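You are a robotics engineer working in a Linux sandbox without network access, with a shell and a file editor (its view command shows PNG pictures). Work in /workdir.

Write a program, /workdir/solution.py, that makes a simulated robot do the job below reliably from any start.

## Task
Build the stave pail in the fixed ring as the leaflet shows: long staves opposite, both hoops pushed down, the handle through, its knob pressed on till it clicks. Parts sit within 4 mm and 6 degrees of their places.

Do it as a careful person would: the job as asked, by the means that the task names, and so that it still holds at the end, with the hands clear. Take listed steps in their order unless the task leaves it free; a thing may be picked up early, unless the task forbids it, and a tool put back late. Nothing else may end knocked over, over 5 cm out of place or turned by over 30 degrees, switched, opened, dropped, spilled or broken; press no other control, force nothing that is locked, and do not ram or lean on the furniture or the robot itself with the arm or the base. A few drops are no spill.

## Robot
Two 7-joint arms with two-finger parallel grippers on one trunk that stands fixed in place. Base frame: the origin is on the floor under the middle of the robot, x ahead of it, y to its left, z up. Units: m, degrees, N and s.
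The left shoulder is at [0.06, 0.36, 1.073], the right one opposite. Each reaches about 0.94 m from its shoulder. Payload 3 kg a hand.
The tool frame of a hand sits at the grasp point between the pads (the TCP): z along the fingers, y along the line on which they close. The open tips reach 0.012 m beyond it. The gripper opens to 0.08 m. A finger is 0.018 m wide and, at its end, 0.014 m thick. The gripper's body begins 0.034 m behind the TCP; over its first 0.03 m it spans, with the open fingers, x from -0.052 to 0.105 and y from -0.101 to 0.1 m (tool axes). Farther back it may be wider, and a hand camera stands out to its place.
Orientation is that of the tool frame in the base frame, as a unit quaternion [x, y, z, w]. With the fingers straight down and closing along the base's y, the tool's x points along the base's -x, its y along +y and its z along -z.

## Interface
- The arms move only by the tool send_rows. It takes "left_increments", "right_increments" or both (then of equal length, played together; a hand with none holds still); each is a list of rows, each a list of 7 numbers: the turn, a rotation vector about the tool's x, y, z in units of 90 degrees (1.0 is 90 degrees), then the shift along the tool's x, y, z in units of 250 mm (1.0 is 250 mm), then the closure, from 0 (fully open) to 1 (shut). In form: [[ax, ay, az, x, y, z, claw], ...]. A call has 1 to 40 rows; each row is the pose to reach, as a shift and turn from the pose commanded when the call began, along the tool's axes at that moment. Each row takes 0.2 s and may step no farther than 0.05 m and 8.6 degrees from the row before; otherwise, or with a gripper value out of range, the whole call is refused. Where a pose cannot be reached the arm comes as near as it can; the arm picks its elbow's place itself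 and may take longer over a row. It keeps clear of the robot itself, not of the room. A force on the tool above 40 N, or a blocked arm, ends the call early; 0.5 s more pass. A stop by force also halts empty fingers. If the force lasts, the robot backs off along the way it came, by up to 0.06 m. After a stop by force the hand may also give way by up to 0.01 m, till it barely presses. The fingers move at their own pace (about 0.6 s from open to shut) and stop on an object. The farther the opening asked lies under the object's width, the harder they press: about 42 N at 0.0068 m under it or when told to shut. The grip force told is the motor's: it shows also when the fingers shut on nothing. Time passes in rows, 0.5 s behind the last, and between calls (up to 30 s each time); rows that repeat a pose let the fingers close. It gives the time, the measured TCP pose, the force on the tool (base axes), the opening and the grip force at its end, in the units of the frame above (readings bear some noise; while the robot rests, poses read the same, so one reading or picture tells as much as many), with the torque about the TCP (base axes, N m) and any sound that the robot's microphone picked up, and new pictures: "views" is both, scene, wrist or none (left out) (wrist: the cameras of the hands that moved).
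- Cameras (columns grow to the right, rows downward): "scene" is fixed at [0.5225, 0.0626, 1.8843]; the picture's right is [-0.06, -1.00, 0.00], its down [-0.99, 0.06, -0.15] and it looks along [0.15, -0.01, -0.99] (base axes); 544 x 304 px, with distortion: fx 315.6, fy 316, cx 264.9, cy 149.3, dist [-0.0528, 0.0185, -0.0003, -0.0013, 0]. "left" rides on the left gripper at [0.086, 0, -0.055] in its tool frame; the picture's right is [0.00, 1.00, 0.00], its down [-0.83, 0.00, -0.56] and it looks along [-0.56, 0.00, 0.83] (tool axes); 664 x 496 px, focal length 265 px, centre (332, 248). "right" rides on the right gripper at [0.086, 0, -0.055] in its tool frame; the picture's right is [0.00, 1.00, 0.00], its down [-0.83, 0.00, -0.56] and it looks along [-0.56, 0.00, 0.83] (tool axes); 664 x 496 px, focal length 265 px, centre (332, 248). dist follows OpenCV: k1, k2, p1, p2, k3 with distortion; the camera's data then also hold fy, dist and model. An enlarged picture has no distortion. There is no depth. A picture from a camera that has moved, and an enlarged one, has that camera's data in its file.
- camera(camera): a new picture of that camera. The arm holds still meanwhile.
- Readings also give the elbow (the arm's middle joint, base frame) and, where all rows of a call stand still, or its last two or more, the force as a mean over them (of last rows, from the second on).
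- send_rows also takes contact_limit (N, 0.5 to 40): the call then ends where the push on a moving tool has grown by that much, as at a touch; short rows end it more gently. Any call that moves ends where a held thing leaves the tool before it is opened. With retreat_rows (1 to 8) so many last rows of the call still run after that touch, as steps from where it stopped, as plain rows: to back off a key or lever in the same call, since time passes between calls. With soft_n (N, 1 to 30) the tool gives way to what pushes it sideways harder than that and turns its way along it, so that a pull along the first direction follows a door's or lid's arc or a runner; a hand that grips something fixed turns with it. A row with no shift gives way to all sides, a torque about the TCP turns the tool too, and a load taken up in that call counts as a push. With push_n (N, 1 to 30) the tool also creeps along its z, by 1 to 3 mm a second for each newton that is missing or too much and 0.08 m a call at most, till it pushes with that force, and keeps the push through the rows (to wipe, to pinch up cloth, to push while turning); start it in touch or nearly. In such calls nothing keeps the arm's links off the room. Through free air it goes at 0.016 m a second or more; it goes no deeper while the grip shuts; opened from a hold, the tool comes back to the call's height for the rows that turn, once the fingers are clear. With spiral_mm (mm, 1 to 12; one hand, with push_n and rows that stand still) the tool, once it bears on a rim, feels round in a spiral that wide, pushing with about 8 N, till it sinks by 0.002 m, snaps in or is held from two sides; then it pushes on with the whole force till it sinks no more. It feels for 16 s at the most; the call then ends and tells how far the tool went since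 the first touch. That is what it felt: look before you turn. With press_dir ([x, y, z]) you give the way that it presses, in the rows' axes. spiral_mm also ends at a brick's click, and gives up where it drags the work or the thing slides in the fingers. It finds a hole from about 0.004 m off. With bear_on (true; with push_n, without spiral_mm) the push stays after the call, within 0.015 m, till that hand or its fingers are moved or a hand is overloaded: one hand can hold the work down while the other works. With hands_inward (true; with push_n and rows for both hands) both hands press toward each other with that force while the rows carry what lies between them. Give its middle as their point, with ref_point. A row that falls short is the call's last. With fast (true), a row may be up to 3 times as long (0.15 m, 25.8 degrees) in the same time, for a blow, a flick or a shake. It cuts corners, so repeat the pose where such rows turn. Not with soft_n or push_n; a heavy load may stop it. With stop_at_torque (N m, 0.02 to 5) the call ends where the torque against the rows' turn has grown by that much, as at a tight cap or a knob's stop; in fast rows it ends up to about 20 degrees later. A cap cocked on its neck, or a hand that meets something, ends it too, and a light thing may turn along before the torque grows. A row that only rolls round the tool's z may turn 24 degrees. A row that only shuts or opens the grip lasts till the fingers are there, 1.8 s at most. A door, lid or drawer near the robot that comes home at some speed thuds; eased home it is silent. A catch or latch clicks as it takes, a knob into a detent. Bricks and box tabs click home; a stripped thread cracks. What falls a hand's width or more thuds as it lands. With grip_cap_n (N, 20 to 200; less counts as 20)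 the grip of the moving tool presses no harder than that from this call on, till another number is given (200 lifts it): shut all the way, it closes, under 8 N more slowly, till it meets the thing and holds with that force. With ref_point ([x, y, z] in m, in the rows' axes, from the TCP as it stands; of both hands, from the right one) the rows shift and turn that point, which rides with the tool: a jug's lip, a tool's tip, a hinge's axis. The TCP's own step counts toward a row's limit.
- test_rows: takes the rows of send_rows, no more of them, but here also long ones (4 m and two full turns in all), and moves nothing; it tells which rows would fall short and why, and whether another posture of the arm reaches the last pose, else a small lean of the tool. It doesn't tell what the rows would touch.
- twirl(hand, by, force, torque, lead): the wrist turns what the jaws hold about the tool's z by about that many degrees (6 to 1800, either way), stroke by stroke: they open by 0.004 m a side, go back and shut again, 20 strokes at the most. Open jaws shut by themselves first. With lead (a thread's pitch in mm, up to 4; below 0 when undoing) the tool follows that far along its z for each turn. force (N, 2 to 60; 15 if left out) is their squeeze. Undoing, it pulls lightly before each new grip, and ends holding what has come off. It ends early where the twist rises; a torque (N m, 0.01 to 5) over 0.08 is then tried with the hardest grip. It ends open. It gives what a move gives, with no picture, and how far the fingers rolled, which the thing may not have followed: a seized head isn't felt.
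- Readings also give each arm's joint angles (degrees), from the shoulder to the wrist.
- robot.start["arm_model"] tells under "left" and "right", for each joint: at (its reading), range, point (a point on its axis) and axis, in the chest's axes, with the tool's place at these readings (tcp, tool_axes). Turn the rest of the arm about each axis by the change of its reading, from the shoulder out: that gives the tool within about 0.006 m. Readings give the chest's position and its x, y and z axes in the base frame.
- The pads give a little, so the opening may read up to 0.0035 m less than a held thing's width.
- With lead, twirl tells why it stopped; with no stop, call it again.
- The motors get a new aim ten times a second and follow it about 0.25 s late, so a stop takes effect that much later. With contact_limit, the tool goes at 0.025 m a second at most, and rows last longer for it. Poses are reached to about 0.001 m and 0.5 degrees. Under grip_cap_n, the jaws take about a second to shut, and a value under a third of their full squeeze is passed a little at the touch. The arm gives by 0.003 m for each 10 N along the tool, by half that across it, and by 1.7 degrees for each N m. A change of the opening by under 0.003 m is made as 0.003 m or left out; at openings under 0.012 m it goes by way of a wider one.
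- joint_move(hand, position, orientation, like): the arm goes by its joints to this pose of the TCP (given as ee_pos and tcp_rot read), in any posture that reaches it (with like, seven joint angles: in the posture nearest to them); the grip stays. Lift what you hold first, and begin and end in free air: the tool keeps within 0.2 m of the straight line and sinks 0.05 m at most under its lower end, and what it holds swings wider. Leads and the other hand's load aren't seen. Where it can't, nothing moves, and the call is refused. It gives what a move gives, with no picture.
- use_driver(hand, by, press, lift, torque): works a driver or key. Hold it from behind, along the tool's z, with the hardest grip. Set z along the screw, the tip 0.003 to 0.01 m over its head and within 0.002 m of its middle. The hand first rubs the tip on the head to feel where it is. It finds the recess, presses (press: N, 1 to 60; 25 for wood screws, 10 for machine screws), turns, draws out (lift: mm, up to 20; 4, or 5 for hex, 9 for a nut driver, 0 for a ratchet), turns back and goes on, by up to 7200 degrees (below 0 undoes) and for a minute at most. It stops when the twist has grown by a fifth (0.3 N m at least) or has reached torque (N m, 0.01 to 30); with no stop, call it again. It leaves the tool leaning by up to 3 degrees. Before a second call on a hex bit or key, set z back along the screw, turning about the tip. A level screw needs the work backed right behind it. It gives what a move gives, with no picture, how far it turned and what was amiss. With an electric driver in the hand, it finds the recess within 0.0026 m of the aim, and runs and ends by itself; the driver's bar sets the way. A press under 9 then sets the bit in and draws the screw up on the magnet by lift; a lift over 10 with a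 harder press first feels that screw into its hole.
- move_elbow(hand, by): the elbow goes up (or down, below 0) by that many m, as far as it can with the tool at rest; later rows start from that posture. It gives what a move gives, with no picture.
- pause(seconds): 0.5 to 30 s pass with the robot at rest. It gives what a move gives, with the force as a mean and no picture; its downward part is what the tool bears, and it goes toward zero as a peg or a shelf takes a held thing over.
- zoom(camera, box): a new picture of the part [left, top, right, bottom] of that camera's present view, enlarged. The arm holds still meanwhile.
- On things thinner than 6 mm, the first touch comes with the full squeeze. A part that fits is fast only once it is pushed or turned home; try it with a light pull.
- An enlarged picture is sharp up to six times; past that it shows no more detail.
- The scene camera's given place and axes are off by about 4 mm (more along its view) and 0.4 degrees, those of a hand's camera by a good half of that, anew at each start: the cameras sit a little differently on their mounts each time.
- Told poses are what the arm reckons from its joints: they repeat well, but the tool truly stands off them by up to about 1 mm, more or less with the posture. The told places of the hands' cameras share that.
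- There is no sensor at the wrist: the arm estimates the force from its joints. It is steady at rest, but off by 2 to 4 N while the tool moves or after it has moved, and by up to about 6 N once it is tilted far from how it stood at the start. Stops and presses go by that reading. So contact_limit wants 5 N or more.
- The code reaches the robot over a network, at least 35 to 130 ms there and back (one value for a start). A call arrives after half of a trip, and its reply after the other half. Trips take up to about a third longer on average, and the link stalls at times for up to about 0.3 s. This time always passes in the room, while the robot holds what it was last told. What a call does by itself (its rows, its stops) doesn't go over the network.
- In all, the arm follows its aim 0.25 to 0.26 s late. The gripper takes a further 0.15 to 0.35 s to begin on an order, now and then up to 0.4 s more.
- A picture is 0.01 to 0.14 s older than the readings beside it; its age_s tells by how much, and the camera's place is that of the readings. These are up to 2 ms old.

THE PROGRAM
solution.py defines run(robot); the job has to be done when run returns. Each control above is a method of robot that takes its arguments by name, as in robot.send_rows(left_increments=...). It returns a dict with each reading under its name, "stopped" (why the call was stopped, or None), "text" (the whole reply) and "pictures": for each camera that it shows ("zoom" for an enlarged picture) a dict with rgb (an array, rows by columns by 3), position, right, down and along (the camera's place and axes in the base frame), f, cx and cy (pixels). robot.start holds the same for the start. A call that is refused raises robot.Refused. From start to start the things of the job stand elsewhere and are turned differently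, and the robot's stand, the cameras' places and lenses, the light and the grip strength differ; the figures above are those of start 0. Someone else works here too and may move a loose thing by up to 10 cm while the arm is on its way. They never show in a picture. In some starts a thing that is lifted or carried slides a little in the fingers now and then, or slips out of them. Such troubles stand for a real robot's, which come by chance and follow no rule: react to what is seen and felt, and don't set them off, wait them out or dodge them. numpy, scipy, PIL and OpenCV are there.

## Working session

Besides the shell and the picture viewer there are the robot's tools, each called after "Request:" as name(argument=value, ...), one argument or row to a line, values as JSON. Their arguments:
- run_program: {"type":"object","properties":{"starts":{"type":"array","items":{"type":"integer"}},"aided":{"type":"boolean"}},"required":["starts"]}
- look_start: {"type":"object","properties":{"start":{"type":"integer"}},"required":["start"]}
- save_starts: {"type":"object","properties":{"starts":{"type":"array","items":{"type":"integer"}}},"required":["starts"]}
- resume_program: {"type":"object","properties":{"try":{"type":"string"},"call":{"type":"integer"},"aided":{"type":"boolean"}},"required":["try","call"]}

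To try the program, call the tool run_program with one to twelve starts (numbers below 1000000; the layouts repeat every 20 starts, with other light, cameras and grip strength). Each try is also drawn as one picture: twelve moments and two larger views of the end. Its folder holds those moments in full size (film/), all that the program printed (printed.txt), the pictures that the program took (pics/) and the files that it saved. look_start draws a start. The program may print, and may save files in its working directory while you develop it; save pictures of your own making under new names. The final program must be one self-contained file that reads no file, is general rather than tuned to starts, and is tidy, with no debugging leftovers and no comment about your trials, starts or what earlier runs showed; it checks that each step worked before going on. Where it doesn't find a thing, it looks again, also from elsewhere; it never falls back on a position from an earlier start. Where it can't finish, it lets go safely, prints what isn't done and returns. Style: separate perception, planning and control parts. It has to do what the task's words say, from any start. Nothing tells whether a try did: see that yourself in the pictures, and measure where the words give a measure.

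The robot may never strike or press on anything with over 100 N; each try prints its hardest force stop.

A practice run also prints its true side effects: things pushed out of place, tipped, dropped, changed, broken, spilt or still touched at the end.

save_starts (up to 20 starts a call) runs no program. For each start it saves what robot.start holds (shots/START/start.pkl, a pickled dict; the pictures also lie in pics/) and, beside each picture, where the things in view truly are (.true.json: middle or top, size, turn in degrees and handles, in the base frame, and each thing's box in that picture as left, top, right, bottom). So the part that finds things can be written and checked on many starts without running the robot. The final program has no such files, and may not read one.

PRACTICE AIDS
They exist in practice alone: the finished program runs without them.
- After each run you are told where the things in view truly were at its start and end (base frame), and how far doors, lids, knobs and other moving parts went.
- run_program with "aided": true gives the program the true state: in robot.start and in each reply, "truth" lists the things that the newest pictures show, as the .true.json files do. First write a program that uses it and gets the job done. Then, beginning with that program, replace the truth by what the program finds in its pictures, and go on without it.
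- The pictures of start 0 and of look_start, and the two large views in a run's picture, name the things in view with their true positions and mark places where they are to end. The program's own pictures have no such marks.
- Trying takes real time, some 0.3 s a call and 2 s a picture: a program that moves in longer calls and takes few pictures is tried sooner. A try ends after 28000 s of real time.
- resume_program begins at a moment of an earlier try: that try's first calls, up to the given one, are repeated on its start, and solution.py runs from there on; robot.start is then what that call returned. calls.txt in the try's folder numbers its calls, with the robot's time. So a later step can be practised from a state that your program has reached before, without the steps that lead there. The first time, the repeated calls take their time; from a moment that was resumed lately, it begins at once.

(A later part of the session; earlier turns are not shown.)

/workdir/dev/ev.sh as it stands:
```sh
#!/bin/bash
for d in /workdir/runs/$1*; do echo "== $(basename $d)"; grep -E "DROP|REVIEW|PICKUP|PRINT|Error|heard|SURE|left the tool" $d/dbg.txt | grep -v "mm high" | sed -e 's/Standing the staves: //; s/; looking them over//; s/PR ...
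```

```bash
cd /workdir; dev/ev.sh 077 170
```

```text
== 077_start100
[190]  row 5 (right hand)
[250] SURE L [ 818.2 -365.5 764.2] 0.70 ~ [-1. 0.4 1.9] tilt 98/98.0
[250] REVIEW racked 8 seated 1 missing 0 0 289
[255] PICKUP [ 818.2 -365.5 764.2] out [ 7.2 1. -6.9] up [ 0. -9.9 -1.4] ('right', (9.9), 'face', ([ 70.1, 20.2, 109. ]), ([-0.1, -2.9, -9.6]), 0.04) 15
[393] SURE L [896.5 -76. 774. ] 0.69 ~ [-0.6 -1.1 -0.4] tilt 103/103.6
[393] REVIEW racked 8 seated 1 missing 0 0 297
[393] PICKUP [896.5 -76. 774. ] out [ 2.4 -0. 9.7] up [ 9.7 0.1 -2.4] None 11
[426] PICKUP [896.5 -76. 774. ] out [ 2.4 -0. 9.7] up [ 9.7 0.1 -2.4] None 9
[455] PICKUP [896.5 -76. 774. ] out [ 2.4 -0. 9.7] up [ 9.7 0.1 -2.4] None 7
[495] PICKUP [896.5 -76. 774. ] out [ 2.4 -0. 9.7] up [ 9.7 0.1 -2.4] None 4
[525] PICKUP [896.5 -76. 774. ] out [ 2.4 -0. 9.7] up [ 9.7 0.1 -2.4] None 8
[557] PICKUP [896.5 -76. 774. ] out [ 2.4 -0. 9.7] up [ 9.7 0.1 -2.4] None 6
[570]  row 6 (right hand)
[632] SURE L [896.6 -75.8 774. ] 0.75 ~ [-0.6 -0.9 -0.4] tilt 103/103.4
[632] REVIEW racked 4 seated 5 missing 0 0 225
[637] PICKUP [896.6 -75.8 774. ] out [ 2.3 -0.1 9.7] up [ 9.7 0.1 -2.3] None 4
[663] PICKUP [896.6 -75.8 774. ] out [ 2.3 -0.1 9.7] up [ 9.7 0.1 -2.3] None 5
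[693] PICKUP [896.6 -75.8 774. ] out [ 2.3 -0.1 9.7] up [ 9.7 0.1 -2.3] None 6
[722] PICKUP [896.6 -75.8 774. ] out [ 2.3 -0.1 9.7] up [ 9.7 0.1 -2.3] ('right', (4.3), 'edge', ([78.6, 0. , 43.7]), ([ 1.8, 1.2, -9.8]), 0.07379999999999999) 11
[823] REVIEW racked 2 seated 8 missing 0 0 72
== 077_start101
[370] as it is held, there is no way down to the stave's place
[431] REVIEW racked 5 seated 5 missing 0 0 145
[448] A stave leans; setting it upright
[732] Picking up a part: the fingers did not close on it
== 077_start102
== 077_start103
[397] its tongue does not find the groove
[458] REVIEW racked 5 seated 4 missing 0 1 288
[582] The bottom has shifted; dragging it back
[594] the fingers met something
[662] SURE S [811.8 112.2 774.9] 0.74 ~ [0.4 0.1 0.5] tilt 87/86.8
[662] REVIEW racked 3 seated 6 missing 0 0 260
[683] A stave leans; setting it upright
[690] the left arm fell short
[757] SURE S [811.6 112.1 775.2] 0.73 ~ [0.2 0.1 0.8] tilt 87/86.6
[757] REVIEW racked 3 seated 6 missing 0 0 198
[778] A stave leans; setting it upright
[785] the left arm fell short
[852] SURE S [811.6 112. 775.4] 0.71 ~ [ 0.2 -0.1 1. ] tilt 87/86.7
[852] REVIEW racked 3 seated 6 missing 0 0 168
[873] A stave leans; setting it upright
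[880] the left arm fell short
[945] SURE S [811.7 111.9 775.3] 0.69 ~ [ 0.3 -0.1 0.9] tilt 87/86.7
[945] REVIEW racked 3 seated 6 missing 0 0 165
[966] A stave leans; setting it upright
[973] the left arm fell short
[1040] SURE S [811.7 112. 774.9] 0.71 ~ [ 0.3 -0. 0.5] tilt 87/86.7
[1040] REVIEW racked 3 seated 6 missing 0 0 153
[1061] A stave leans; setting it upright
[1068] the left arm fell short
[1135] SURE S [811.8 112. 775.2] 0.70 ~ [ 0.4 -0. 0.8] tilt 87/86.8
[1135] REVIEW racked 3 seated 6 missing 0 0 152
[1156] A stave leans; setting it upright
[1163] the left arm fell short
[1231] SURE S [811.7 111.9 775.1] 0.69 ~ [ 0.4 -0.1 0.7] tilt 87/86.7
[1231] REVIEW racked 3 seated 6 missing 0 0 156
[1252] A stave leans; setting it upright
[1259] the left arm fell short
[1329] SURE S [811.7 112.1 775.3] 0.71 ~ [0.3 0.1 0.9] tilt 87/86.5
[1329] REVIEW racked 3 seated 6 missing 0 0 161
[1350] A stave leans; setting it upright
[1357] the left arm fell short
[1424] SURE S [811.5 112.1 775.4] 0.70 ~ [0.1 0. 1. ] tilt 87/86.4
[1424] REVIEW racked 3 seated 6 missing 0 0 155
[1445] A stave leans; setting it upright
[1453] the left arm fell short
[1515] SURE S [ 646.5 -121.8 747.4] 0.77 ~ [-138.9 -25.9 -63. ] tilt 0/83.4
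[1515] REVIEW racked 3 seated 6 missing 0 0 138
[1531] A stave leans; setting it upright
[1538] the left arm fell short
[1606] SURE S [811.8 111.9 774.9] 0.69 ~ [ 0.5 -0.1 0.5] tilt 87/86.9
[1606] REVIEW racked 3 seated 6 missing 0 0 165
[1626] A stave leans; setting it upright
[1633] the left arm fell short
[1633] GAVE UP 1 no further stave gets into the ring
== 077_start104
== 077_start93
[242] A stave leans; setting it upright
[584] Picking up a part: it is no longer where it lay
== 077_start94
[421] A stave leans; setting it upright
== 077_start95
== 077_start96
== 077_start97
== 077_start98
[185]  row 13 (right hand)
[248] SURE L [ 786.2 -127.4 839.6] 0.77 ~ [-0. -0.5 -0.6] tilt 28/27.6
[248] REVIEW racked 8 seated 1 missing 0 0 296
[253] PICKUP [ 786.2 -127.4 839.6] out [-8.9 2. -4.1] up [-4.4 -1.4 8.9] ('right', (5.6), 'edge', ([ 65.6, 0. , 174.6]), ([ 8.4, -0.9, -5.4]), 0.07379999999999999) 14
[339] REVIEW racked 9 seated 1 missing 0 0 117
[503]  row 4 (right hand)
[549] REVIEW racked 5 seated 5 missing 0 0 70
[1127] The knob has not clicked; trying again
[1149] The knob has not clicked; trying again
[1169] The knob has not clicked; trying again
[1190] The knob has not clicked; trying again
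== 077_start99
[133]  row 7 (left hand)
[199] SURE L [861.8 40.4 777.5] 0.90 ~ [ 0.5 -0.1 0.1] tilt 87/87.0
[199] REVIEW racked 9 seated 0 missing 0 0 279
[209] PICKUP [861.8 40.4 777.5] out [-0.1 -0.5 10. ] up [-0.3 10. 0.5] None 12
[241] PICKUP [861.8 40.4 777.5] out [-0.1 -0.5 10. ] up [-0.3 10. 0.5] None 5
[271] PICKUP [861.8 40.4 777.5] out [-0.1 -0.5 10. ] up [-0.3 10. 0.5] None 6
[324] PICKUP [861.8 40.4 777.5] out [-0.1 -0.5 10. ] up [-0.3 10. 0.5] None 5
[351] PICKUP [861.8 40.4 777.5] out [-0.1 -0.5 10. ] up [-0.3 10. 0.5] None 4
[385] PICKUP [861.8 40.4 777.5] out [-0.1 -0.5 10. ] up [-0.3 10. 0.5] None 6
[416] PICKUP [861.8 40.4 777.5] out [-0.1 -0.5 10. ] up [-0.3 10. 0.5] None 6
[447] PICKUP [861.8 40.4 777.5] out [-0.1 -0.5 10. ] up [-0.3 10. 0.5] None 4
[447] a stave is lost or lies where no hand can take it
[513] SURE L [861.5 40.6 777.8] 0.88 ~ [0.3 0.2 0.4] tilt 87/86.8
[513] REVIEW racked 3 seated 6 missing 0 0 265
[522] PICKUP [861.5 40.6 777.8] out [-0. -0.6 10. ] up [-0.3 10. 0.6] None 1
[522] a stave is lost or lies where no hand can take it
[586] SURE L [861.4 40.5 778. ] 0.84 ~ [ 0.2 -0. 0.6] tilt 87/86.8
[586] REVIEW racked 3 seated 6 missing 0 0 223
[595] PICKUP [861.4 40.5 778. ] out [ 0. -0.6 10. ] up [-0.3 10. 0.6] None 3
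[595] a stave is lost or lies where no hand can take it
[661] SURE L [861.6 40.7 777.9] 0.87 ~ [0.4 0.2 0.5] tilt 87/86.9
[661] REVIEW racked 3 seated 6 missing 0 0 226
[671] PICKUP [861.6 40.7 777.9] out [ 0. -0.5 10. ] up [-0.3 10. 0.5] None 1
[671] a stave is lost or lies where no hand can take it
[738] SURE L [861.5 40.8 777.7] 0.89 ~ [0.2 0.3 0.3] tilt 87/86.8
[738] REVIEW racked 3 seated 6 missing 0 0 205
[748] PICKUP [861.5 40.8 777.7] out [-0. -0.6 10. ] up [-0.3 10. 0.6] None 1
[748] a stave is lost or lies where no hand can take it
[812] SURE L [861.5 40.7 777.9] 0.88 ~ [0.2 0.2 0.5] tilt 87/86.8
[812] REVIEW racked 3 seated 6 missing 0 0 158
[821] PICKUP [861.5 40.7 777.9] out [-0. -0.6 10. ] up [-0.4 10. 0.6] None 1
[821] a stave is lost or lies where no hand can take it
[887] SURE L [861.7 40.7 777.6] 0.87 ~ [0.4 0.2 0.2] tilt 87/86.8
[887] REVIEW racked 3 seated 6 missing 0 0 162
[897] PICKUP [861.7 40.7 777.6] out [-0. -0.6 10. ] up [-0.4 10. 0.6] None 1
[897] a stave is lost or lies where no hand can take it
[964] SURE L [861.5 40.7 777.7] 0.82 ~ [0.2 0.2 0.3] tilt 87/86.7
[964] REVIEW racked 3 seated 6 missing 0 0 169
[974] PICKUP [861.5 40.7 777.7] out [ 0. -0.6 10. ] up [-0.4 10. 0.6] None 1
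[974] a stave is lost or lies where no hand can take it
[1041] SURE L [861.6 40.8 777.7] 0.88 ~ [0.3 0.3 0.3] tilt 87/86.8
[1041] REVIEW racked 3 seated 6 missing 0 0 158
[1050] PICKUP [861.6 40.8 777.7] out [-0. -0.6 10. ] up [-0.3 10. 0.6] None 1
[1050] a stave is lost or lies where no hand can take it
[1113] SURE L [861.8 40.6 777.7] 0.88 ~ [0.5 0.1 0.3] tilt 87/86.7
[1113] REVIEW racked 3 seated 6 missing 0 0 143
[1123] PICKUP [861.8 40.6 777.7] out [-0. -0.6 10. ] up [-0.4 10. 0.6] None 1
[1123] a stave is lost or lies where no hand can take it
[1189] SURE L [861.5 40.8 777.9] 0.86 ~ [0.3 0.3 0.5] tilt 87/86.9
[1189] REVIEW racked 3 seated 6 missing 0 0 138
[1199] PICKUP [861.5 40.8 777.9] out [ 0. -0.5 10. ] up [-0.3 10. 0.5] None 1
[1199] a stave is lost or lies where no hand can take it
[1265] SURE L [861.7 40.7 777.7] 0.88 ~ [0.4 0.2 0.3] tilt 87/86.8
[1265] REVIEW racked 3 seated 6 missing 0 0 133
[1275] PICKUP [861.7 40.7 777.7] out [-0. -0.6 10. ] up [-0.3 10. 0.5] None 1
[1275] a stave is lost or lies where no hand can take it
[1275] GAVE UP 1 no further stave gets into the ring
```

```bash
cd /workdir; sed -n 1,260p dev/src/43_retrieval.py
```

```text
# ======================================================================================
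# Planning: bringing a fallen stave back into the rack
# ======================================================================================

FIRM_BITE = 0.011


class Clearance:
    """Measures how near a hand comes to the table and to bodies."""

    def __init__(self, bodies, table_height):
        self.bodies, self.table_height, self.cloud = bodies, table_height, cloud_of(bodies)

    def of_points(self, points):
        gaps = points[..., 2] - self.table_height
        for body in self.bodies:
            near = np.linalg.norm(points - body.middle, axis=-1) < body.shape.radius + 0.01
            if near.any():
                gaps[near] = np.minimum(gaps[near], body.distance(points[near]))
        return gaps

    def of_hand(self, kinematics, tools, opening):
        """The least gap on the way through the poses. The palm counts as a little larger than it is."""
        hand = hand_cloud(opening)
        gaps = self.of_points(carried(np.array(tools), hand)) - 0.004 * (hand[:, 2] < PALM_BOXES[0, 1, 2] + 1e-4)
        return min(gaps.min(), kinematics.gaps(tools, opening, self.cloud).min())


@dataclass
class Grip:
    """The tool in a stave's frame, and how far the pads then reach over the stave."""
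    pose: np.ndarray
    bite: float


@functools.cache
def all_grips(shape):
    """Grips all over a stave, on its faces and on its edges."""
    length = 2 * shape.middle[2]
    heights = np.linspace(0.02, min(length - 0.015, HOLE_HEIGHT), 6)
    rim = [(0, 0, STAVE_UP), (0, length, -STAVE_UP), *((way, h, -way * Y) for way in (-1, 1) for h in heights)]
    grips = []
    for (way, height, inwards), slant, side, depth in itertools.product(
            rim, range(-45, 46, 15), (-1, 1), (0.007, 0.011, 0.016)):
        spot = [mid_wall(height) + 0.001, 0.31 * way * outer_radius(height, 1), height]
        at_rim = pose(spot, frame(turn(STAVE_OUT, slant) @ inwards, side * STAVE_OUT))
        grips.append(Grip(backed(at_rim, FINGERTIP - depth), depth - 0.002))
    for height, face, slant, side, depth in itertools.product(
            heights, (-1, 1), range(-54, 55, 9), (-1, 1), (0.001, 0.003, 0.005, 0.008, 0.012, 0.016)):
        axes = frame(turn(Y, slant) @ STAVE_OUT * face, side * Y)
        corner = 0.95 * outer_radius(height, np.searchsorted(LEDGES, height))
        ahead = depth - 0.009 * abs(axes[:, 0] @ STAVE_OUT)
        tips = pose([corner, 0, height] + ahead * face * STAVE_OUT, axes)
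        grips.append(Grip(backed(tips, FINGERTIP), depth + 0.004 * (face > 0)))
    cloud = shape.cloud
    return [grip for grip in grips if hand_distance(grip.pose, opening_for(grip.pose), cloud).min() > 0.004]


def within_reach(kinematics, tools, steepness=0.3):
    """Which tool poses the arm gets to, with the hand pointing at least so steeply down."""
    return ((kinematics.spare(tools) > 0.001) & (kinematics.twist_room(tools) > 0)
            & (tools[..., 2, 2] < -steepness))


def go_together(first, second):
    """Whether two hands can come to, hold and leave one stave by these grips."""
    if np.linalg.norm(backed(first, 0.22)[:3, 3] - backed(second, 0.22)[:3, 3]) < 0.27:
        return False
    return all(hand_distance(backed(own, back), opening_for(own),
                             outward(other, hand_cloud(opening_for(other)))).min() > 0.008
               for own, other in ((first, second), (second, first)) for back in (0, 0.03))


@dataclass
class Pickup:
    """A way to take a stave as it lies. Shutting turns it between the pads till it is held by `grip`."""
    cost: float
    tool: np.ndarray = None
    grip: np.ndarray = None
    opening: float = None
    way: np.ndarray = None


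def variants_of(grip, stave):
    """Pickups by a grip, with the hand rolled this way and that against the stave, and opened wide or barely."""
    tool, lever = stave.pose @ grip.pose, np.linalg.norm(grip.pose[:3, 3] - stave.shape.middle)
    rolls = (0, -6, 6, -12, 12) if on_edges(grip.pose) else (0, -12, 12, -25, 25, -40, 40)
    level = wrapped(math.degrees(math.atan2(-tool[2, 1], tool[2, 2])), period=180)
    for roll in (*rolls, level) if abs(level) < rolls[-1] else rolls:
        lost = np.mean(widths_for(grip.pose)) / 2 * math.sin(math.radians(abs(roll)))
        bite = grip.bite - (0.3 * lost if roll == level else lost)
        if bite > 0.003:
            rolled = twisted(tool, np.r_[0, 0, 0, math.radians(roll), 0, 0], FINGERTIP * Z)
            for narrowed in (0, 0.2):
                yield Pickup(1.5 * shortfall(bite, FIRM_BITE) + 2e-4 * abs(roll) + 0.02 * (lever + narrowed),
                             rolled, grip.pose, (1 - narrowed) * opening_for(grip.pose) + 3e-4 * abs(roll))


class Racking:
    """Plans how a stave of some shape gets into one of the slots, past the bodies on the table."""

    EXCHANGE_COST = 0.02

    def __init__(self, shape, slots, bodies, table_height):
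        self.shape, self.slots, self.floor = shape, np.reshape(slots, (-1, 4, 4)), table_height + RACK_HEIGHT
        self.clearance = Clearance(bodies, table_height)
        self.relief = Relief(self.floor, self.clearance.cloud)

    def way_down(self, kinematics, grip):
        """The best way for a stave that is held so, as its poses from free air down into a slot."""
        options = []
        for slot in self.slots[within_reach(kinematics, self.slots @ grip)]:
            staves = np.array([leaning(slot, 0, 0, (0.0005, 0, rise)) for rise in (0.002, *np.arange(0.04, 0.2, 0.02))])
            cloud = np.concatenate([self.shape.cloud, outward(grip, hand_cloud(opening_for(grip)))])
            free = self.relief.clears(staves, cloud) & (np.arange(len(staves)) > 1)
            staves = staves[:free.argmax() + 1]
            tools = staves @ grip
            if free.any() and within_reach(kinematics, tools).all():
                gap = self.clearance.of_hand(kinematics, tools, opening_for(grip))
                if gap > 0.002:
                    options.append(Option(shortfall(gap, 0.008) + shortfall(kinematics.spare(tools).min(), 0.008)
                                          + 0.001 * (len(tools) - 3), staves[::-1]))
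        return cheapest(options)

    def pickups(self, kinematics, stave, tried):
        """Ways to take the stave as it lies, the likeliest first. Those like the tried tool poses are less likely."""
        picks = [pick for grip in all_grips(self.shape) for pick in variants_of(grip, stave)]
        tools = np.array([(pick.tool, shifted(pick.tool, 0.1 * Z)) for pick in picks])
        homeward = unit((kinematics.shoulder - stave.middle) * [1, 1, 0])
        extra = 0.006 * (1 + tools[:, 0, 2, 2]) + 0.012 * np.maximum(tools[:, 0, :3, 2] @ homeward, 0)
        for tool in tried:
            extra += 0.012 * np.exp(-np.sum(((tools[:, 0] - tool) / [0.5, 0.5, 0.5, 0.04]) ** 2, axis=(1, 2)))
        for pick, cost in zip(picks, extra):
            pick.cost += cost
        picks = list(itertools.compress(picks, within_reach(kinematics, tools, 0.5).all(axis=1)
                                        & (kinematics.ease(tools) > 0).all(axis=1)))
        with_stave = Clearance([stave, *self.clearance.bodies], self.clearance.table_height)

        def likelihood(pick):
            return pick.cost + self.EXCHANGE_COST * (not within_reach(kinematics, self.slots @ pick.grip).any())

        for pick in sorted(picks, key=likelihood):
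            if (with_stave.of_points(finger_corners(pick.tool, pick.opening)).min() > 0.0005
                    and self.clearance.of_hand(kinematics, [pick.tool], round(np.mean(widths_for(pick.grip)), 3)) > 0):
                for pick.way in (-pick.tool[:3, 2], Z):
                    way_in = [shifted(pick.tool, distance * pick.way) for distance in (0, 0.01, 0.025, 0.05, 0.09)]
                    if with_stave.of_hand(kinematics, way_in, pick.opening) > 0.0005:
                        yield pick
                        break

    def best_pickup(self, arms, stave, spot, tried):
        """The arm and the pickup that lead best to a slot, if need be by way of the other hand; or None."""
        options = []
        for kinematics in arms:
            for pick in itertools.islice(self.pickups(kinematics, stave, tried), 60):
                onward = self.way_down(kinematics, pick.grip).cost
                options.append((pick.cost + min(onward, self.EXCHANGE_COST), onward < math.inf, kinematics, pick))
        for _, direct, kinematics, pick in sorted(options, key=lambda option: option[0]):
            if direct or self.exchange(kinematics, *all_but(arms, kinematics), pick.grip, spot):
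                return kinematics, pick
        return None

    @functools.cache
    def good_grips(self, kinematics):
        """The firm grips by which the arm gets a stave into a slot, the best first."""
        grips = [Option(self.way_down(kinematics, grip.pose).cost
                        + 0.02 * (2 * self.shape.middle[2] - grip.pose[2, 3]), grip.pose)
                 for grip in all_grips(self.shape) if grip.bite > FIRM_BITE]
        return [grip.pose for grip in sorted(grips, key=lambda grip: grip.cost) if grip.cost < math.inf]

    def exchange(self, giver, taker, grip, spot):
        """The taker's grip and the stave's pose over the spot, for passing it from hand to hand; or None."""
        fitting = (other for other in self.good_grips(taker) if go_together(grip, other))
        for other in itertools.islice(fitting, 6):
            stave = self._meeting((giver, taker), (grip, other), spot)
            if stave is not None:
                return other, stave
        return None

    def _meeting(self, arms, grips, spot):
        random, count = np.random.default_rng(0), 30000
        staves = np.tile(np.eye(4), (count, 1, 1))
        staves[:, :3, :3] = Rotation.from_quat(random.normal(size=(count, 4))).as_matrix()
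        offsets = random.uniform((-0.03, -0.05, 0.08), (0.03, 0.05, 0.25), (count, 3))
        staves[:, :3, 3] = spot + offsets - staves[:, :3, :3] @ self.shape.middle
        costs = offsets[:, 2].copy()
        for kinematics, grip in zip(arms, grips):
            for tools in (staves @ grip, staves @ backed(grip, 0.08)):
                from_own_side = -tools[:, 1, 2] * np.sign(kinematics.shoulder[1])
                costs += (shortfall(kinematics.ease(tools), 0.7) + 0.1 * shortfall(from_own_side, 0.6)
                          + np.where(within_reach(kinematics, tools, 0.2), 0, math.inf))
        hands = [outward(grip, hand_cloud(opening_for(grip))) for grip in grips]
        staves = staves[np.argsort(costs)[:min(500, np.sum(costs < 0.7))]]
        for stave in staves[self.relief.clears(staves, np.concatenate([self.shape.cloud, *hands]))][:30]:
            reliefs = (Relief(self.floor, np.concatenate([self.clearance.cloud, outward(stave, hand),
                                                          outward(stave, self.shape.cloud)])) for hand in hands[::-1])
            if all(relief.clears(stave @ backed(grip, 0.08), hand_cloud(opening_for(grip)))
                   for relief, grip in zip(reliefs, grips)):
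                return stave
        return None
```

```bash
cd /workdir; awk -F'[][]' '$2>=345 && $2<=700' runs/077_start103/dbg.txt | cut -c1-210 | head -70; echo; awk -F'[][]' '$2>=1080' runs/077_start98/dbg.txt | cut -c1-170 | grep -v both | head -50
```

```text
[347] racked lean 0.1 sway 0.1 foot [0.6 0.8 0.3] sup 0.82 vs truth [-0.1 -0.3 -0. ] tilt 0/0.1
[347] === seat 54 left cost 45.4
[347] STATE s5
[357] racked lean 0.1 sway 0.1 foot [ 0.7 -0.3  0.3] sup 0.79 vs truth [-0.3 -0.  -0. ] tilt 0/0.1
[365] held SHO shift [-0.1  0.3 -0.4] turn [-0.3 -0.  -0.9] sup 0.79 vs truth [-0.4  0.   0.2] tilt 3/2.6
[367] held SHO shift [0.4 0.1 0.8] turn [0.  0.1 0. ] sup 0.83 vs truth [-0.5  0.2  0.3] tilt 2/2.5
[371]     STOP stopped in row 13 (left hand): the force on the tool changed by as muc [0.0, 0.4, 1.7] [0.3, 0.0, 0.2]
[371] PRINT The stave stands 8 mm high; trying again
[373] held SHO shift [-0.2  0.1 -0.2] turn [-0.8 -0.8 -0.3] sup 0.84 vs truth [-0.1 -0.6  0.5] tilt 3/2.9
[377]     STOP stopped in row 13 (left hand): the force on the tool changed by as muc [1.0, 0.0, 2.1] [0.3, -0.1, 0.3]
[377] PRINT The stave stands 10 mm high; trying again
[379] held SHO shift [-0.2 -0.1 -0.5] turn [0.2 0.  0.2] sup 0.82 vs truth [ 0.1 -0.4  0.6] tilt 3/2.6
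[383]     STOP stopped in row 13 (left hand): the force on the tool changed by as muc [-0.9, 0.1, 0.0] [0.7, -0.4, 0.1]
[383] PRINT The stave stands 9 mm high; trying again
[385] held SHO shift [ 0.1  0.  -0.1] turn [ 0.2 -0.2 -0.3] sup 0.84 vs truth [0.2 0.1 0.6] tilt 2/2.5
[389]     STOP stopped in row 14 (left hand): the force on the tool changed by as muc [0.0, -1.5, 2.5] [0.5, -1.0, 0.3]
[389] PRINT The stave stands 7 mm high; trying again
[391] held SHO shift [-0.2 -0.1  0.1] turn [0.2 0.2 0.2] sup 0.83 vs truth [0.3 0.  0.4] tilt 3/2.8
[395]     STOP stopped in row 12 (left hand): the force on the tool changed by as muc [0.3, -0.1, 0.4] [0.9, -0.5, -0.1]
[395] PRINT The stave stands 11 mm high; trying again
[397] PRINT Standing the staves: its tongue does not find the groove; looking them over
[402] held SHO shift [ 0.2 -0.4  0.3] turn [ 0.1  0.2 -0.1] sup 0.78 vs truth [-0.   0.1 -0.2] tilt 0/0.5
[404] held SHO shift [ 0.3  0.2 -0.1] turn [ 0.  -0.1  0.1] sup 0.76 vs truth [-0.5 -0.5 -0.1] tilt 0/0.0
[458] REVIEW racked 5 seated 4 strays [] missing 0 1 288
[458] STATE r458
[463] seated -18 lean 0.2 sway 0.1 foot [-0.4 -2.7  0.8] sup 0.81 vs truth [-0.1 -0.4  0.3] tilt 0/0.2
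[463] seated -54 lean 0.2 sway -0.0 foot [ 0.5 -2.5  0.5] sup 0.50 vs truth [-0.2 -0.6  0. ] tilt 0/0.2
[463]    -> l-92 r72 z0 t0 | l92 r71 z0 t0 | s-55 r74 z0 t0 | s18 r45 z-1 t29 | s-20 r73 z0 t0
[463] === seat 18 left cost 4.4
[463] STATE s4
[473] racked lean -0.0 sway -0.0 foot [ 0.2 -0.1  0.2] sup 0.75 vs truth [ 0.3 -0.7 -0.1] tilt 0/0.0
[482] held SHO shift [-0.1  0.2 -0.2] turn [-0.1 -0.2  0.8] sup 0.82 vs truth [ 0.1 -0.2  0.4] tilt 8/8.4
[484] held SHO shift [ 0.  -0.2  0.2] turn [-0.  -0.1  0.1] sup 0.81 vs truth [-0.4 -0.2  0.4] tilt 8/7.8
[488]     STOP stopped in row 11 (left hand): the force on the tool changed by as muc [1.1, -1.1, 1.4] [-0.4, 0.0, -0.4]
[488] PRINT The stave stands 16 mm high; trying again
[490] held SHO shift [-0.2  0.4 -0.2] turn [-0.5  0.1  0.2] sup 0.79 vs truth [ 0.3 -0.7  0.1] tilt 8/7.9
[494]     STOP stopped in row 11 (left hand): the force on the tool changed by as muc [1.5, -1.1, 2.6] [0.1, 0.1, -0.5]
[494] PRINT The stave stands 11 mm high; trying again
[496] held SHO shift [-0.2 -0.1  0.3] turn [0.6 0.4 0.2] sup 0.77 vs truth [-0.2 -0.5  0.1] tilt 7/7.1
[500]     STOP stopped in row 12 (left hand): the force on the tool changed by as muc [1.0, -0.2, 1.8] [-0.3, -0.7, -0.5]
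[500] PRINT The stave stands 6 mm high; trying again
[502] held SHO shift [ 0.1 -0.1 -0.3] turn [-0.1 -0.  -0.3] sup 0.81 vs truth [-0.1 -0.6  0. ] tilt 7/6.9
[506]     STOP stopped in row 12 (left hand): the force on the tool changed by as muc [1.0, -1.0, 2.4] [0.3, -1.1, -0.7]
[506] PRINT The stave stands 12 mm high; trying again
[508] held SHO shift [ 0.1 -0.1 -0.5] turn [0.  0.1 0.2] sup 0.81 vs truth [ 0.4 -0.5  0.7] tilt 7/7.3
[520] seated -18 lean 0.1 sway -0.2 foot [-0.5 -0.9  0.9] sup 0.49 vs truth [0.4 2.6 0.4] tilt 0/0.2
[520] seated -54 lean 0.1 sway 0.2 foot [ 0.2 -2.1  0.2] sup 0.59 vs truth [-0.2 -0.2  0.7] tilt 0/0.3
[520] seated 90 lean 0.1 sway 0.0 foot [-1.5  2.2  0.2] sup 0.82 vs truth [-0.3 -0.5  0.2] tilt 0/0.1
[520] seated -90 lean -0.1 sway -0.1 foot [ 0.9 -2.3 -0.3] sup 0.76 vs truth [-0.1 -0.8 -0.3] tilt 0/0.1
[520]    -> l-92 r72 z0 t0 | l92 r71 z0 t0 | s-55 r74 z0 t0 | s19 r72 z0 t0 | s-90 r1 z6 t87 | s-21 r74 z0 t0
[530] racked lean 0.0 sway 0.0 foot [-0.3 -0.4  0.1] sup 0.86 vs truth [-0.6 -0.2  0.7] tilt 0/0.0
[538] held SHO shift [-0.3  0.6  0.2] turn [ 0.1 -0.  -0.3] sup 0.78 vs truth [ 0.2  0.1 -0.6] tilt 0/0.5
[540] held SHO shift [ 0.2  0.1 -0.1] turn [-0.1  0.   0.1] sup 0.82 vs truth [-0.1 -0.   0.2] tilt 0/0.3
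[550] racked lean 0.0 sway 0.0 foot [ 0.6  1.2 -0. ] sup 0.80 vs truth [-0.1 -0.8  0.6] tilt 0/0.1
[550] === seat 54 left cost 47.2
[550] STATE s5
[560] racked lean 0.1 sway 0.0 foot [ 0.4 -0.4  0.2] sup 0.79 vs truth [ 0.  -0.4  0.9] tilt 0/0.1
[568] held SHO shift [-0.1  0.4 -0.5] turn [-0.2 -0.  -1.2] sup 0.81 vs truth [ 0.  -0.3 -0.1] tilt 3/3.0
[570] held SHO shift [ 0.2 -0.1  0. ] turn [-0.  -0.2 -0.2] sup 0.83 vs truth [0.3 0.2 0.6] tilt 2/2.5
[582] seated -18 lean -0.1 sway 0.1 foot [-0.7 -0.3  0.8] sup 0.36 vs truth [0.3 3.1 1.3] tilt 0/0.2
[582] seated -54 lean -0.0 sway 0.1 foot [ 0.1 -2.9  0.3] sup 0.51 vs truth [-0.9 -0.3  0.8] tilt 0/0.1
[582] seated 90 lean 0.0 sway -0.1 foot [-1.4  2.1 -0.2] sup 0.82 vs truth [-0.3 -0.4 -0.2] tilt 0/0.1
[582] seated -90 lean -0.1 sway -0.1 foot [ 0.9 -2.1 -0.9] sup 0.75 vs truth [ 0.2 -0.8 -0.9] tilt 0/0.2
[582]    -> l-92 r72 z0 t0 | s52 r73 z0 t0 | l92 r71 z0 t0 | s-55 r74 z0 t0 | s16 r72 z0 t0 | s-90 r1 z6 t87 | s-21 r74 z0 t0
[582] === seat -126 right cost 0.4
[582] STATE s6
[582] PRINT The bottom has shifted; dragging it back
[594]     STOP stopped in row 14 (right hand): the force on the tool changed by as mu [-0.6, -0.4, 0.6] [-0.1, -1.7, 2.8]
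[594] PRINT Standing the staves: the fingers met something; looking them over
[662] SURE S [811.8 112.2 774.9] 0.74 vs truth [0.4 0.1 0.5] tilt 87/86.8

[1083] footprints KNOB [(676, 18, 749), (1050, -93, 750), (564, -480, 750)]
[1093] resting KNOB [674.8  16.8 750.5] sup 0.82 vs truth [-0.3 -0.3  1.3] tilt 0/0.2
[1099] resting KNOB [675.4  17.5 749.4] sup 0.84 vs truth [0.2 0.4 0.3] tilt 0/0.2
[1103] held KNO shift [-0.2 -0.4  0. ] turn [-0.2  0.2 -0. ] sup 0.86 vs truth [ 0.3  0.  -0.2] tilt 0/0.4
[1112] held KNO shift [-0.6 -1.2 -0.4] turn [-0.   1.  -0.1] sup 0.79 vs truth [ 0.4 -0.5  2.6] tilt 91/92.3
[1112] reg r [-0.  -0.3 -0.9] 0.76
[1117] held KNO shift [-0.3 -0.1  0.1] turn [ 0.3 -0.  -0. ] sup 0.77 vs truth [-0.1 -0.3  1.3] tilt 90/91.3
[1117] reg r [-0.1 -0.5 -1.2] 0.76
[1127] PRINT The knob has not clicked; trying again
[1132] held KNO shift [ 0.1 -0.2 -0. ] turn [0.3 1.  0.1] sup 0.79 vs truth [-0.2 -0.9  1.9] tilt 91/92.1
[1132] reg r [-0.1 -0.8 -0.9] 0.74
[1137] held KNO shift [-0.2  0.   0.4] turn [0.2 0.2 0. ] sup 0.79 vs truth [-0.  -0.6  1.8] tilt 90/91.4
[1137] reg r [-0.1 -0.4 -1. ] 0.73
[1149] PRINT The knob has not clicked; trying again
[1154] held KNO shift [ 0.1  0.1 -0.2] turn [0.1 1.4 0.1] sup 0.81 vs truth [-0.2 -0.6  1.7] tilt 91/92.4
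[1154] reg r [-0.2 -0.6 -1.2] 0.74
[1159] held KNO shift [-0.1  0.1 -0.3] turn [0.1 0.1 0.1] sup 0.77 vs truth [ 0.3 -1.   2.1] tilt 90/91.2
[1159] reg r [-0.2 -0.8 -1.3] 0.70
[1169] PRINT The knob has not clicked; trying again
[1174] held KNO shift [ 0.5 -0.3  0.1] turn [0.1 0.2 0.1] sup 0.78 vs truth [ 0.1 -0.6  2.2] tilt 90/91.3
[1174] reg r [-0.3 -1.1 -1.4] 0.64
[1179] held KNO shift [-0.1  0.3 -0.1] turn [ 0.2 -0.   0. ] sup 0.76 vs truth [ 0.6 -0.8  1.9] tilt 89/90.8
[1179] reg r [-0.  -1.1 -1.3] 0.67
[1190] PRINT The knob has not clicked; trying again
[1195] held KNO shift [ 0.2 -0.3  0.1] turn [0.1 0.2 0.1] sup 0.82 vs truth [ 0.  -0.3  2.2] tilt 90/91.4
[1195] reg r [-0.6 -1.2 -1.4] 0.72
[1200] held KNO shift [ 0.   0.  -0.1] turn [-0.   0.   0.1] sup 0.78 vs truth [ 0.3 -0.3  1.9] tilt 90/91.0
[1200] reg r [-0.5 -1.1 -1.1] 0.70
[1225]     heard: snap
[1230]    => l-92 r73 z0 t0 | s163 r73 z0 t0 | s-127 r74 z0 t0 | s-162 r74 z0 t0 | s126 r73 z0 t0 | l90 r72 z1 t0 | s18 r72 z0 t0 | s54 r73 z0 t0 | s-18 r73 z0 t0 | s-55 
[1230] STATE 6
[1230] ######## step 7 checking the staves
[1240] seated -18 lean -1.4 sway 0.3 foot [ 1.2 -0.5  1.5] sup 0.42 vs truth [ 0.7 -0.6  1.9] tilt 0/1.4
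[1240] seated -54 lean -0.8 sway 0.2 foot [ 1.2 -0.5  0.5] sup 0.59 vs truth [ 0.9 -1.4  0.9] tilt 0/0.8
[1240] seated 162 lean 6.8 sway 0.5 foot [ 0.3 -1.4  4. ] sup 0.85 vs truth [-5.9  3.7  4.7] tilt 0/6.9
[1245] seated -18 lean -1.2 sway 0.3 foot [ 1.5 -0.2  0.5] sup 0.44 vs truth [ 1.2 -0.5  0.9] tilt 0/1.3
[1245] seated -54 lean -1.0 sway 0.3 foot [ 1.8 -2.5  0.3] sup 0.45 vs truth [-0.5 -2.9  0.7] tilt 0/1.1
[1245] seated -162 lean -0.5 sway -0.0 foot [ 1.3 -0.3  0.6] sup 0.53 vs truth [-1.   0.3  1. ] tilt 0/0.5
[1245] seated 162 lean 0.3 sway -0.1 foot [-0.8  0.   0.5] sup 0.59 vs truth [ 0.4 -0.4  1. ] tilt 0/0.3
[1250] seated -18 lean -1.3 sway 0.3 foot [ 1.3 -0.5  1.2] sup 0.49 vs truth [ 0.8 -0.6  1.5] tilt 0/1.4
[1250] seated -54 lean -1.4 sway -0.2 foot [ 2.2 -2.   0.9] sup 0.50 vs truth [ 0.3 -2.3  1.3] tilt 0/1.4
[1250] seated -162 lean 0.1 sway 0.0 foot [ 0.2 -0.2  0.7] sup 0.53 vs truth [-0.5  0.5  1.2] tilt 0/0.1
[1250] seated 162 lean 0.3 sway 0.1 foot [-0.5  0.6  1.5] sup 0.56 vs truth [-0.  -0.7  2. ] tilt 0/0.3
[1250]    -> l-91 r72 z0 t0 | s162 r74 z0 t0 | s-127 r74 z0 t0 | s-162 r74 z0 t0 | s127 r74 z0 t0 | l90 r72 z0 t0 | s18 r72 z0 t0 | s54 r73 z0 t0 | s-18 r73 z0 t0 | s-55 
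[1250]    => l-91 r72 z0 t0 | s162 r74 z0 t0 | s-127 r74 z0 t0 | s-162 r74 z0 t0 | s127 r74 z0 t0 | l90 r72 z0 t0 | s18 r72 z0 t0 | s54 r73 z0 t0 | s-18 r73 z0 t0 | s-55 
[1250] STATE 7
[1250] ######## step 8 checking the handle
[1261] reg r [ 0.3  0.6 -0.2] 0.73 0.73
[1261]    => l-91 r72 z0 t0 | s162 r74 z0 t0 | s-127 r74 z0 t0 | s-162 r74 z0 t0 | s127 r74 z0 t0 | l90 r72 z0 t0 | s18 r72 z0 t0 | s54 r73 z0 t0 | s-18 r73 z0 t0 | s-55 
[1261] STATE 8
```

```bash
cd /workdir; awk -F'[][]' '$2>=285 && $2<=347' runs/077_start103/dbg.txt | cut -c1-210 | head -70; echo; python3 dev/t21.py 077_start103 1 2 2>&1 | head -5; cat dev/t21.py; cat dev/src/41_staves.py
```

```text
[289] seated -54 lean -1.1 sway 0.3 foot [ 0.3 -0.7  3.1] sup 0.87 vs truth [-0.7 -0.4  3.5] tilt 0/1.2
[289]    -> l-92 r72 z0 t0 | l91 r71 z0 t0 | s-54 r73 z0 t0 | s-17 r72 z0 t0
[289] === seat 18 left cost 12.1
[289] STATE s4
[294] racked lean 0.0 sway 0.1 foot [-0.4 -0.   0.2] sup 0.84 vs truth [-0.2 -0.1  0.9] tilt 0/0.1
[303] held SHO shift [ 0.1  0.7 -0.5] turn [ 0.  -0.1  0.5] sup 0.89 vs truth [ 0.4 -0.3  1.2] tilt 14/13.6
[305] held SHO shift [-0.2  0.   0.1] turn [ 0.1  0.2 -0. ] sup 0.87 vs truth [ 0.2 -0.4  0.1] tilt 12/12.3
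[317] seated -54 lean -1.0 sway 0.3 foot [ 0.4 -0.1  2.6] sup 0.75 vs truth [-0.3 -0.3  3. ] tilt 0/1.0
[317]    -> l-92 r72 z0 t0 | l91 r71 z0 t0 | s-54 r73 z0 t0 | s19 r72 z0 t0 | s-18 r74 z0 t0
[327] racked lean 0.1 sway 0.0 foot [-0.   0.2  0.1] sup 0.83 vs truth [-0.7 -0.3  0.7] tilt 0/0.1
[335] held SHO shift [-0.3  0.3  0.1] turn [ 0.1 -0.2 -0.3] sup 0.80 vs truth [-0.4  0.2 -0.2] tilt 0/0.3
[337] held SHO shift [ 0.1 -0.4 -0.3] turn [-0.1  0.2  0. ] sup 0.81 vs truth [-0.1  0.2 -0.2] tilt 0/0.3
[347] racked lean 0.1 sway 0.1 foot [0.6 0.8 0.3] sup 0.82 vs truth [-0.1 -0.3 -0. ] tilt 0/0.1
[347] === seat 54 left cost 45.4
[347] STATE s5

exec(open('/workdir/dev/off.py').read())
L=logof(sys.argv[1]); a,b=int(sys.argv[2]),int(sys.argv[3]); seen=set()
for e in L:
    for v in e['views']:
        if a<=v['call']<=b and v['call'] not in seen:
            seen.add(v['call'])
            print(v['call'],v['arm'][0],(v['tool'][:3,3]*1e3).round(),' '.join('%s%s t%d'%(t['name'][0],[int(x*1e3) for x in t['centre']],t['tilt']) for t in v['truth'] if 'stave' in t['name'] and t['centre'][1]>-.05))
# ======================================================================================
# Planning: grips on the staves, and their ways into the ring
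# ======================================================================================

GROOVE_AIM = 0.0008
FACE_OPENING, EDGE_OPENING, LET_GO_OPENING, NUDGE_OPENING = 0.028, 0.072, 0.018, 0.024
LOOSE_EDGE_OPENING = 0.052


def face_grip(side, slant=0.0, offset=0.0, depth=0.012):
    """The tool in a short stave's frame, with the pads on its faces and the tips so deep."""
    height = SHORT_HEIGHT - depth + FINGERTIP
    return pose([mid_wall(height), offset, height], frame(turn(STAVE_OUT, slant) @ -STAVE_UP, side * STAVE_OUT))


def edge_grip(slant):
    """The tool in a long stave's frame, with the pads on its edges beside the hole and the camera below."""
    beside_hole = [mid_wall(HOLE_HEIGHT) + 0.001, 0, HOLE_HEIGHT + 0.003]
    return backed(pose(beside_hole, frame(turn(Y, slant) @ -STAVE_UP, -Y)), 0.006)


def on_edges(grip):
    return abs(grip[1, 1]) > 0.7


def opening_for(grip):
    return EDGE_OPENING if on_edges(grip) else FACE_OPENING


def widths_for(grip):
    """The least and the most that the shut fingers may read."""
    return (0.034, 0.054) if on_edges(grip) else (0.006, 0.017)


class Surroundings:
    """The bodies round a stave's place, for measuring the gaps to them point by point.

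    A stave that comes down straight wedges its neighbours back to their own places, so its
    gaps are measured to those.
    """

    def __init__(self, bodies, place):
        middles = [(body, inward(place, body.middle)) for body in bodies]
        neighbours = [Body(body.shape, place @ pose(axes=turn(Z, np.sign(middle[1]) * STAVE_SPAN)))
                      for body, middle in middles if np.linalg.norm((middle - SHORT_STAVE.middle)[:2]) < 0.06]
        self.neighbours = [(body, body.cloud) for body in neighbours]
        cloud = cloud_of(bodies)
        self.tops = cloud[cloud[:, 2] > place[2, 3] + LEDGES[1]]

    def hand_gaps(self, tool, opening):
        return hand_distance(tool, opening, self.tops)

    def gaps(self, stave):
        own = stave.cloud
        return np.concatenate([[1.0], *(np.r_[body.distance(own), stave.distance(cloud)]
                                        for body, cloud in self.neighbours)])


@dataclass
class Seating:
    """A way to bring a stave home: the grip, and how the stave stands when it is let go."""
    cost: float
    grip: np.ndarray
    lean: float = 0.0
    sway: float = 0.0
    rise: float = 0.002


def strain(kinematics, tool):
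    """How far a pose is from being reached with ease, as a length."""
    return (shortfall(kinematics.spare(tool), 0.005)
            + 0.0003 * shortfall(kinematics.twist_room(tool), 3.0))


def plan_long_seating(kinematics, source, place, obstacles):
    """The grip that best reaches both the stave in the rack and its place, coming from above."""
    def seating(slant):
        grip = edge_grip(slant)
        tools = np.array([shifted(end, rise * Z) @ grip for end in (source, place) for rise in (0, 0.03, 0.06)])
        spare, gap = kinematics.spare(tools).min(), kinematics.gaps(tools, EDGE_OPENING, obstacles).min()
        if spare < 0.001 or gap < 0.003:
            return Seating(math.inf, grip)
        return Seating(2000 * shortfall(spare, 0.0035) + 100 * shortfall(spare, 0.012)
                       + 1500 * shortfall(gap, 0.009) + 100 * shortfall(gap, 0.02), grip)

    return min(map(seating, range(30, 66)), key=lambda option: option.cost)


def plan_short_seating(kinematics, source, place, seated):
    """The grip, and the least lean at letting go, that keep the hand clear and within reach."""
    def unpack(side, values):
        lean, sway, slant, offset, rise, depth = values
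        return Seating(0.0, face_grip(side, slant, offset / 1000, depth / 1000), lean, sway, rise / 1000)

    def faults(values, side):
        plan = unpack(side, values)
        stave = Body(SHORT_STAVE, leaning(place, plan.lean, plan.sway, plan.rise * Z))
        tool = stave.pose @ plan.grip
        return np.r_[500 * shortfall(seated.hand_gaps(tool, LET_GO_OPENING), 0.007),
                     1000 * shortfall(seated.gaps(stave), 0.0002),
                     10000 * strain(kinematics, tool),
                     10000 * strain(kinematics, shifted(source, 0.06 * Z) @ plan.grip),
                     (values - [0, 0, 0, 0, 3, 13]) * [0.35, 0.5, 0.07, 0.1, 0.2, 0.6]]

    options = []
    for side, lean, slant in itertools.product((-1, 1), (0, -8), (-15, 0, 15)):
        start = np.array([lean, 0, slant, 0, 6.0, 12.0])
        if np.linalg.norm(faults(start, side)) < 300:
            result = least_squares(faults, start, args=(side,), max_nfev=30, x_scale=[1, 1, 3, 3, 2, 2],
                                   bounds=([-12, -8, -30, -12, 3, 10], [5, 8, 30, 12, 9, 13]))
            options.append(unpack(side, result.x))
            options[-1].cost = result.cost
    return min(options, key=lambda option: option.cost, default=Seating(math.inf, np.eye(4)))


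def plan_descent(router, load, place, plan, seated):
    """The held stave's poses from free air down to where it is let go."""
    grip = inverse(load.pose)

    def stave_at(values, rise):
        out, aside, lean, sway = values
        return Body(load.shape, leaning(place, lean, sway, (out / 1000, aside / 1000, rise)))

    def faults(values, rise, below):
        stave = stave_at(values, rise)
        tool = stave.pose @ grip
        wanted = np.interp(rise, [0.012, 0.03, 0.06], [0.0002, 0.002, 0.007])
        held_back = np.interp(rise, [0.016, 0.03], [20, 0.03])
        aim = np.interp(rise, [0.003, 0.01], [0, 1000 * GROOVE_AIM])
        return np.r_[500 * shortfall(seated.hand_gaps(tool, LET_GO_OPENING), 0.007),
                     np.interp(rise, [0.01, 0.03], [1000, 400]) * shortfall(seated.gaps(stave), wanted),
                     10000 * strain(router.kinematics, tool),
                     (values - below) * [0.15, 0.15, 0.25, 0.25],
                     (values[:2] - [aim, 0]) * held_back, 0.05 * values[2:]]

    values, staves = np.array([0, 0, plan.lean, plan.sway]), []
    for rise in np.r_[np.arange(plan.rise, 0.036, 0.008), np.arange(0.045, 0.26, 0.015)]:
        values = least_squares(faults, values, args=(rise, values), max_nfev=25, x_scale=[2, 2, 1, 1]).x
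        stave = stave_at(values, rise)
        tool = stave.pose @ grip
        askew = rise < BOTTOM_THICKNESS and np.abs(values[2:] - [plan.lean, plan.sway]).max() > 3
        if (askew or router.kinematics.spare(tool) < 0.002 or seated.gaps(stave).min() < -0.002
                or seated.hand_gaps(tool, LET_GO_OPENING).min(initial=1.0) < -0.0005):
            break
        staves.append(stave.pose)
        shift = router.way_into_the_open(tool) if rise > 0.04 else None
        if shift is not None:
            return [shifted(stave.pose, shift), *staves[::-1]]
    raise Trouble("as it is held, there is no way down to the stave's place")


def plan_nudge(kinematics, stave, place, axes, seated):
    """The cost of the tool pose at which a fingertip has pushed a leaning stave upright, and that pose.

    The fingers straddle the stave's top, with the tool's axes near to the given ones.
    """
    way = -np.sign(stance(stave, place)[0])
    side = -way * np.sign(axes[:, 1] @ place[:3, 0])
    height = 2 * stave.shape.middle[2] - 0.007
    radius = inner_radius(height) - 0.002 if way > 0 else outer_radius(height) + 0.002

    def tool_at(values):
        turned = rotation(np.radians(values[:3])) @ axes
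        corners = np.array([[x, side * NUDGE_OPENING / 2, FINGERTIP] for x in (-0.009, 0.009)]) @ turned.T
        foremost = abs((corners[0] - corners[1]) @ place[:3, 0]) / 2
        return pose(outward(place, [radius - way * foremost, values[3] / 1000, height]) - corners.mean(axis=0),
                    turned)

    def faults(values):
        tool = tool_at(values)
        return 1000 * np.r_[0.4 * shortfall(seated.hand_gaps(tool, NUDGE_OPENING), 0.007),
                            10 * strain(kinematics, tool), values * [7e-5, 7e-5, 7e-5, 1e-4]]

    best = min((least_squares(faults, [0, 0, yaw, 0], max_nfev=25, bounds=([-23, -23, -26, -12], [23, 23, 26, 12]))
                for yaw in (-17, 0, 17)), key=lambda result: result.cost)
    return best.cost, tool_at(best.x)
```

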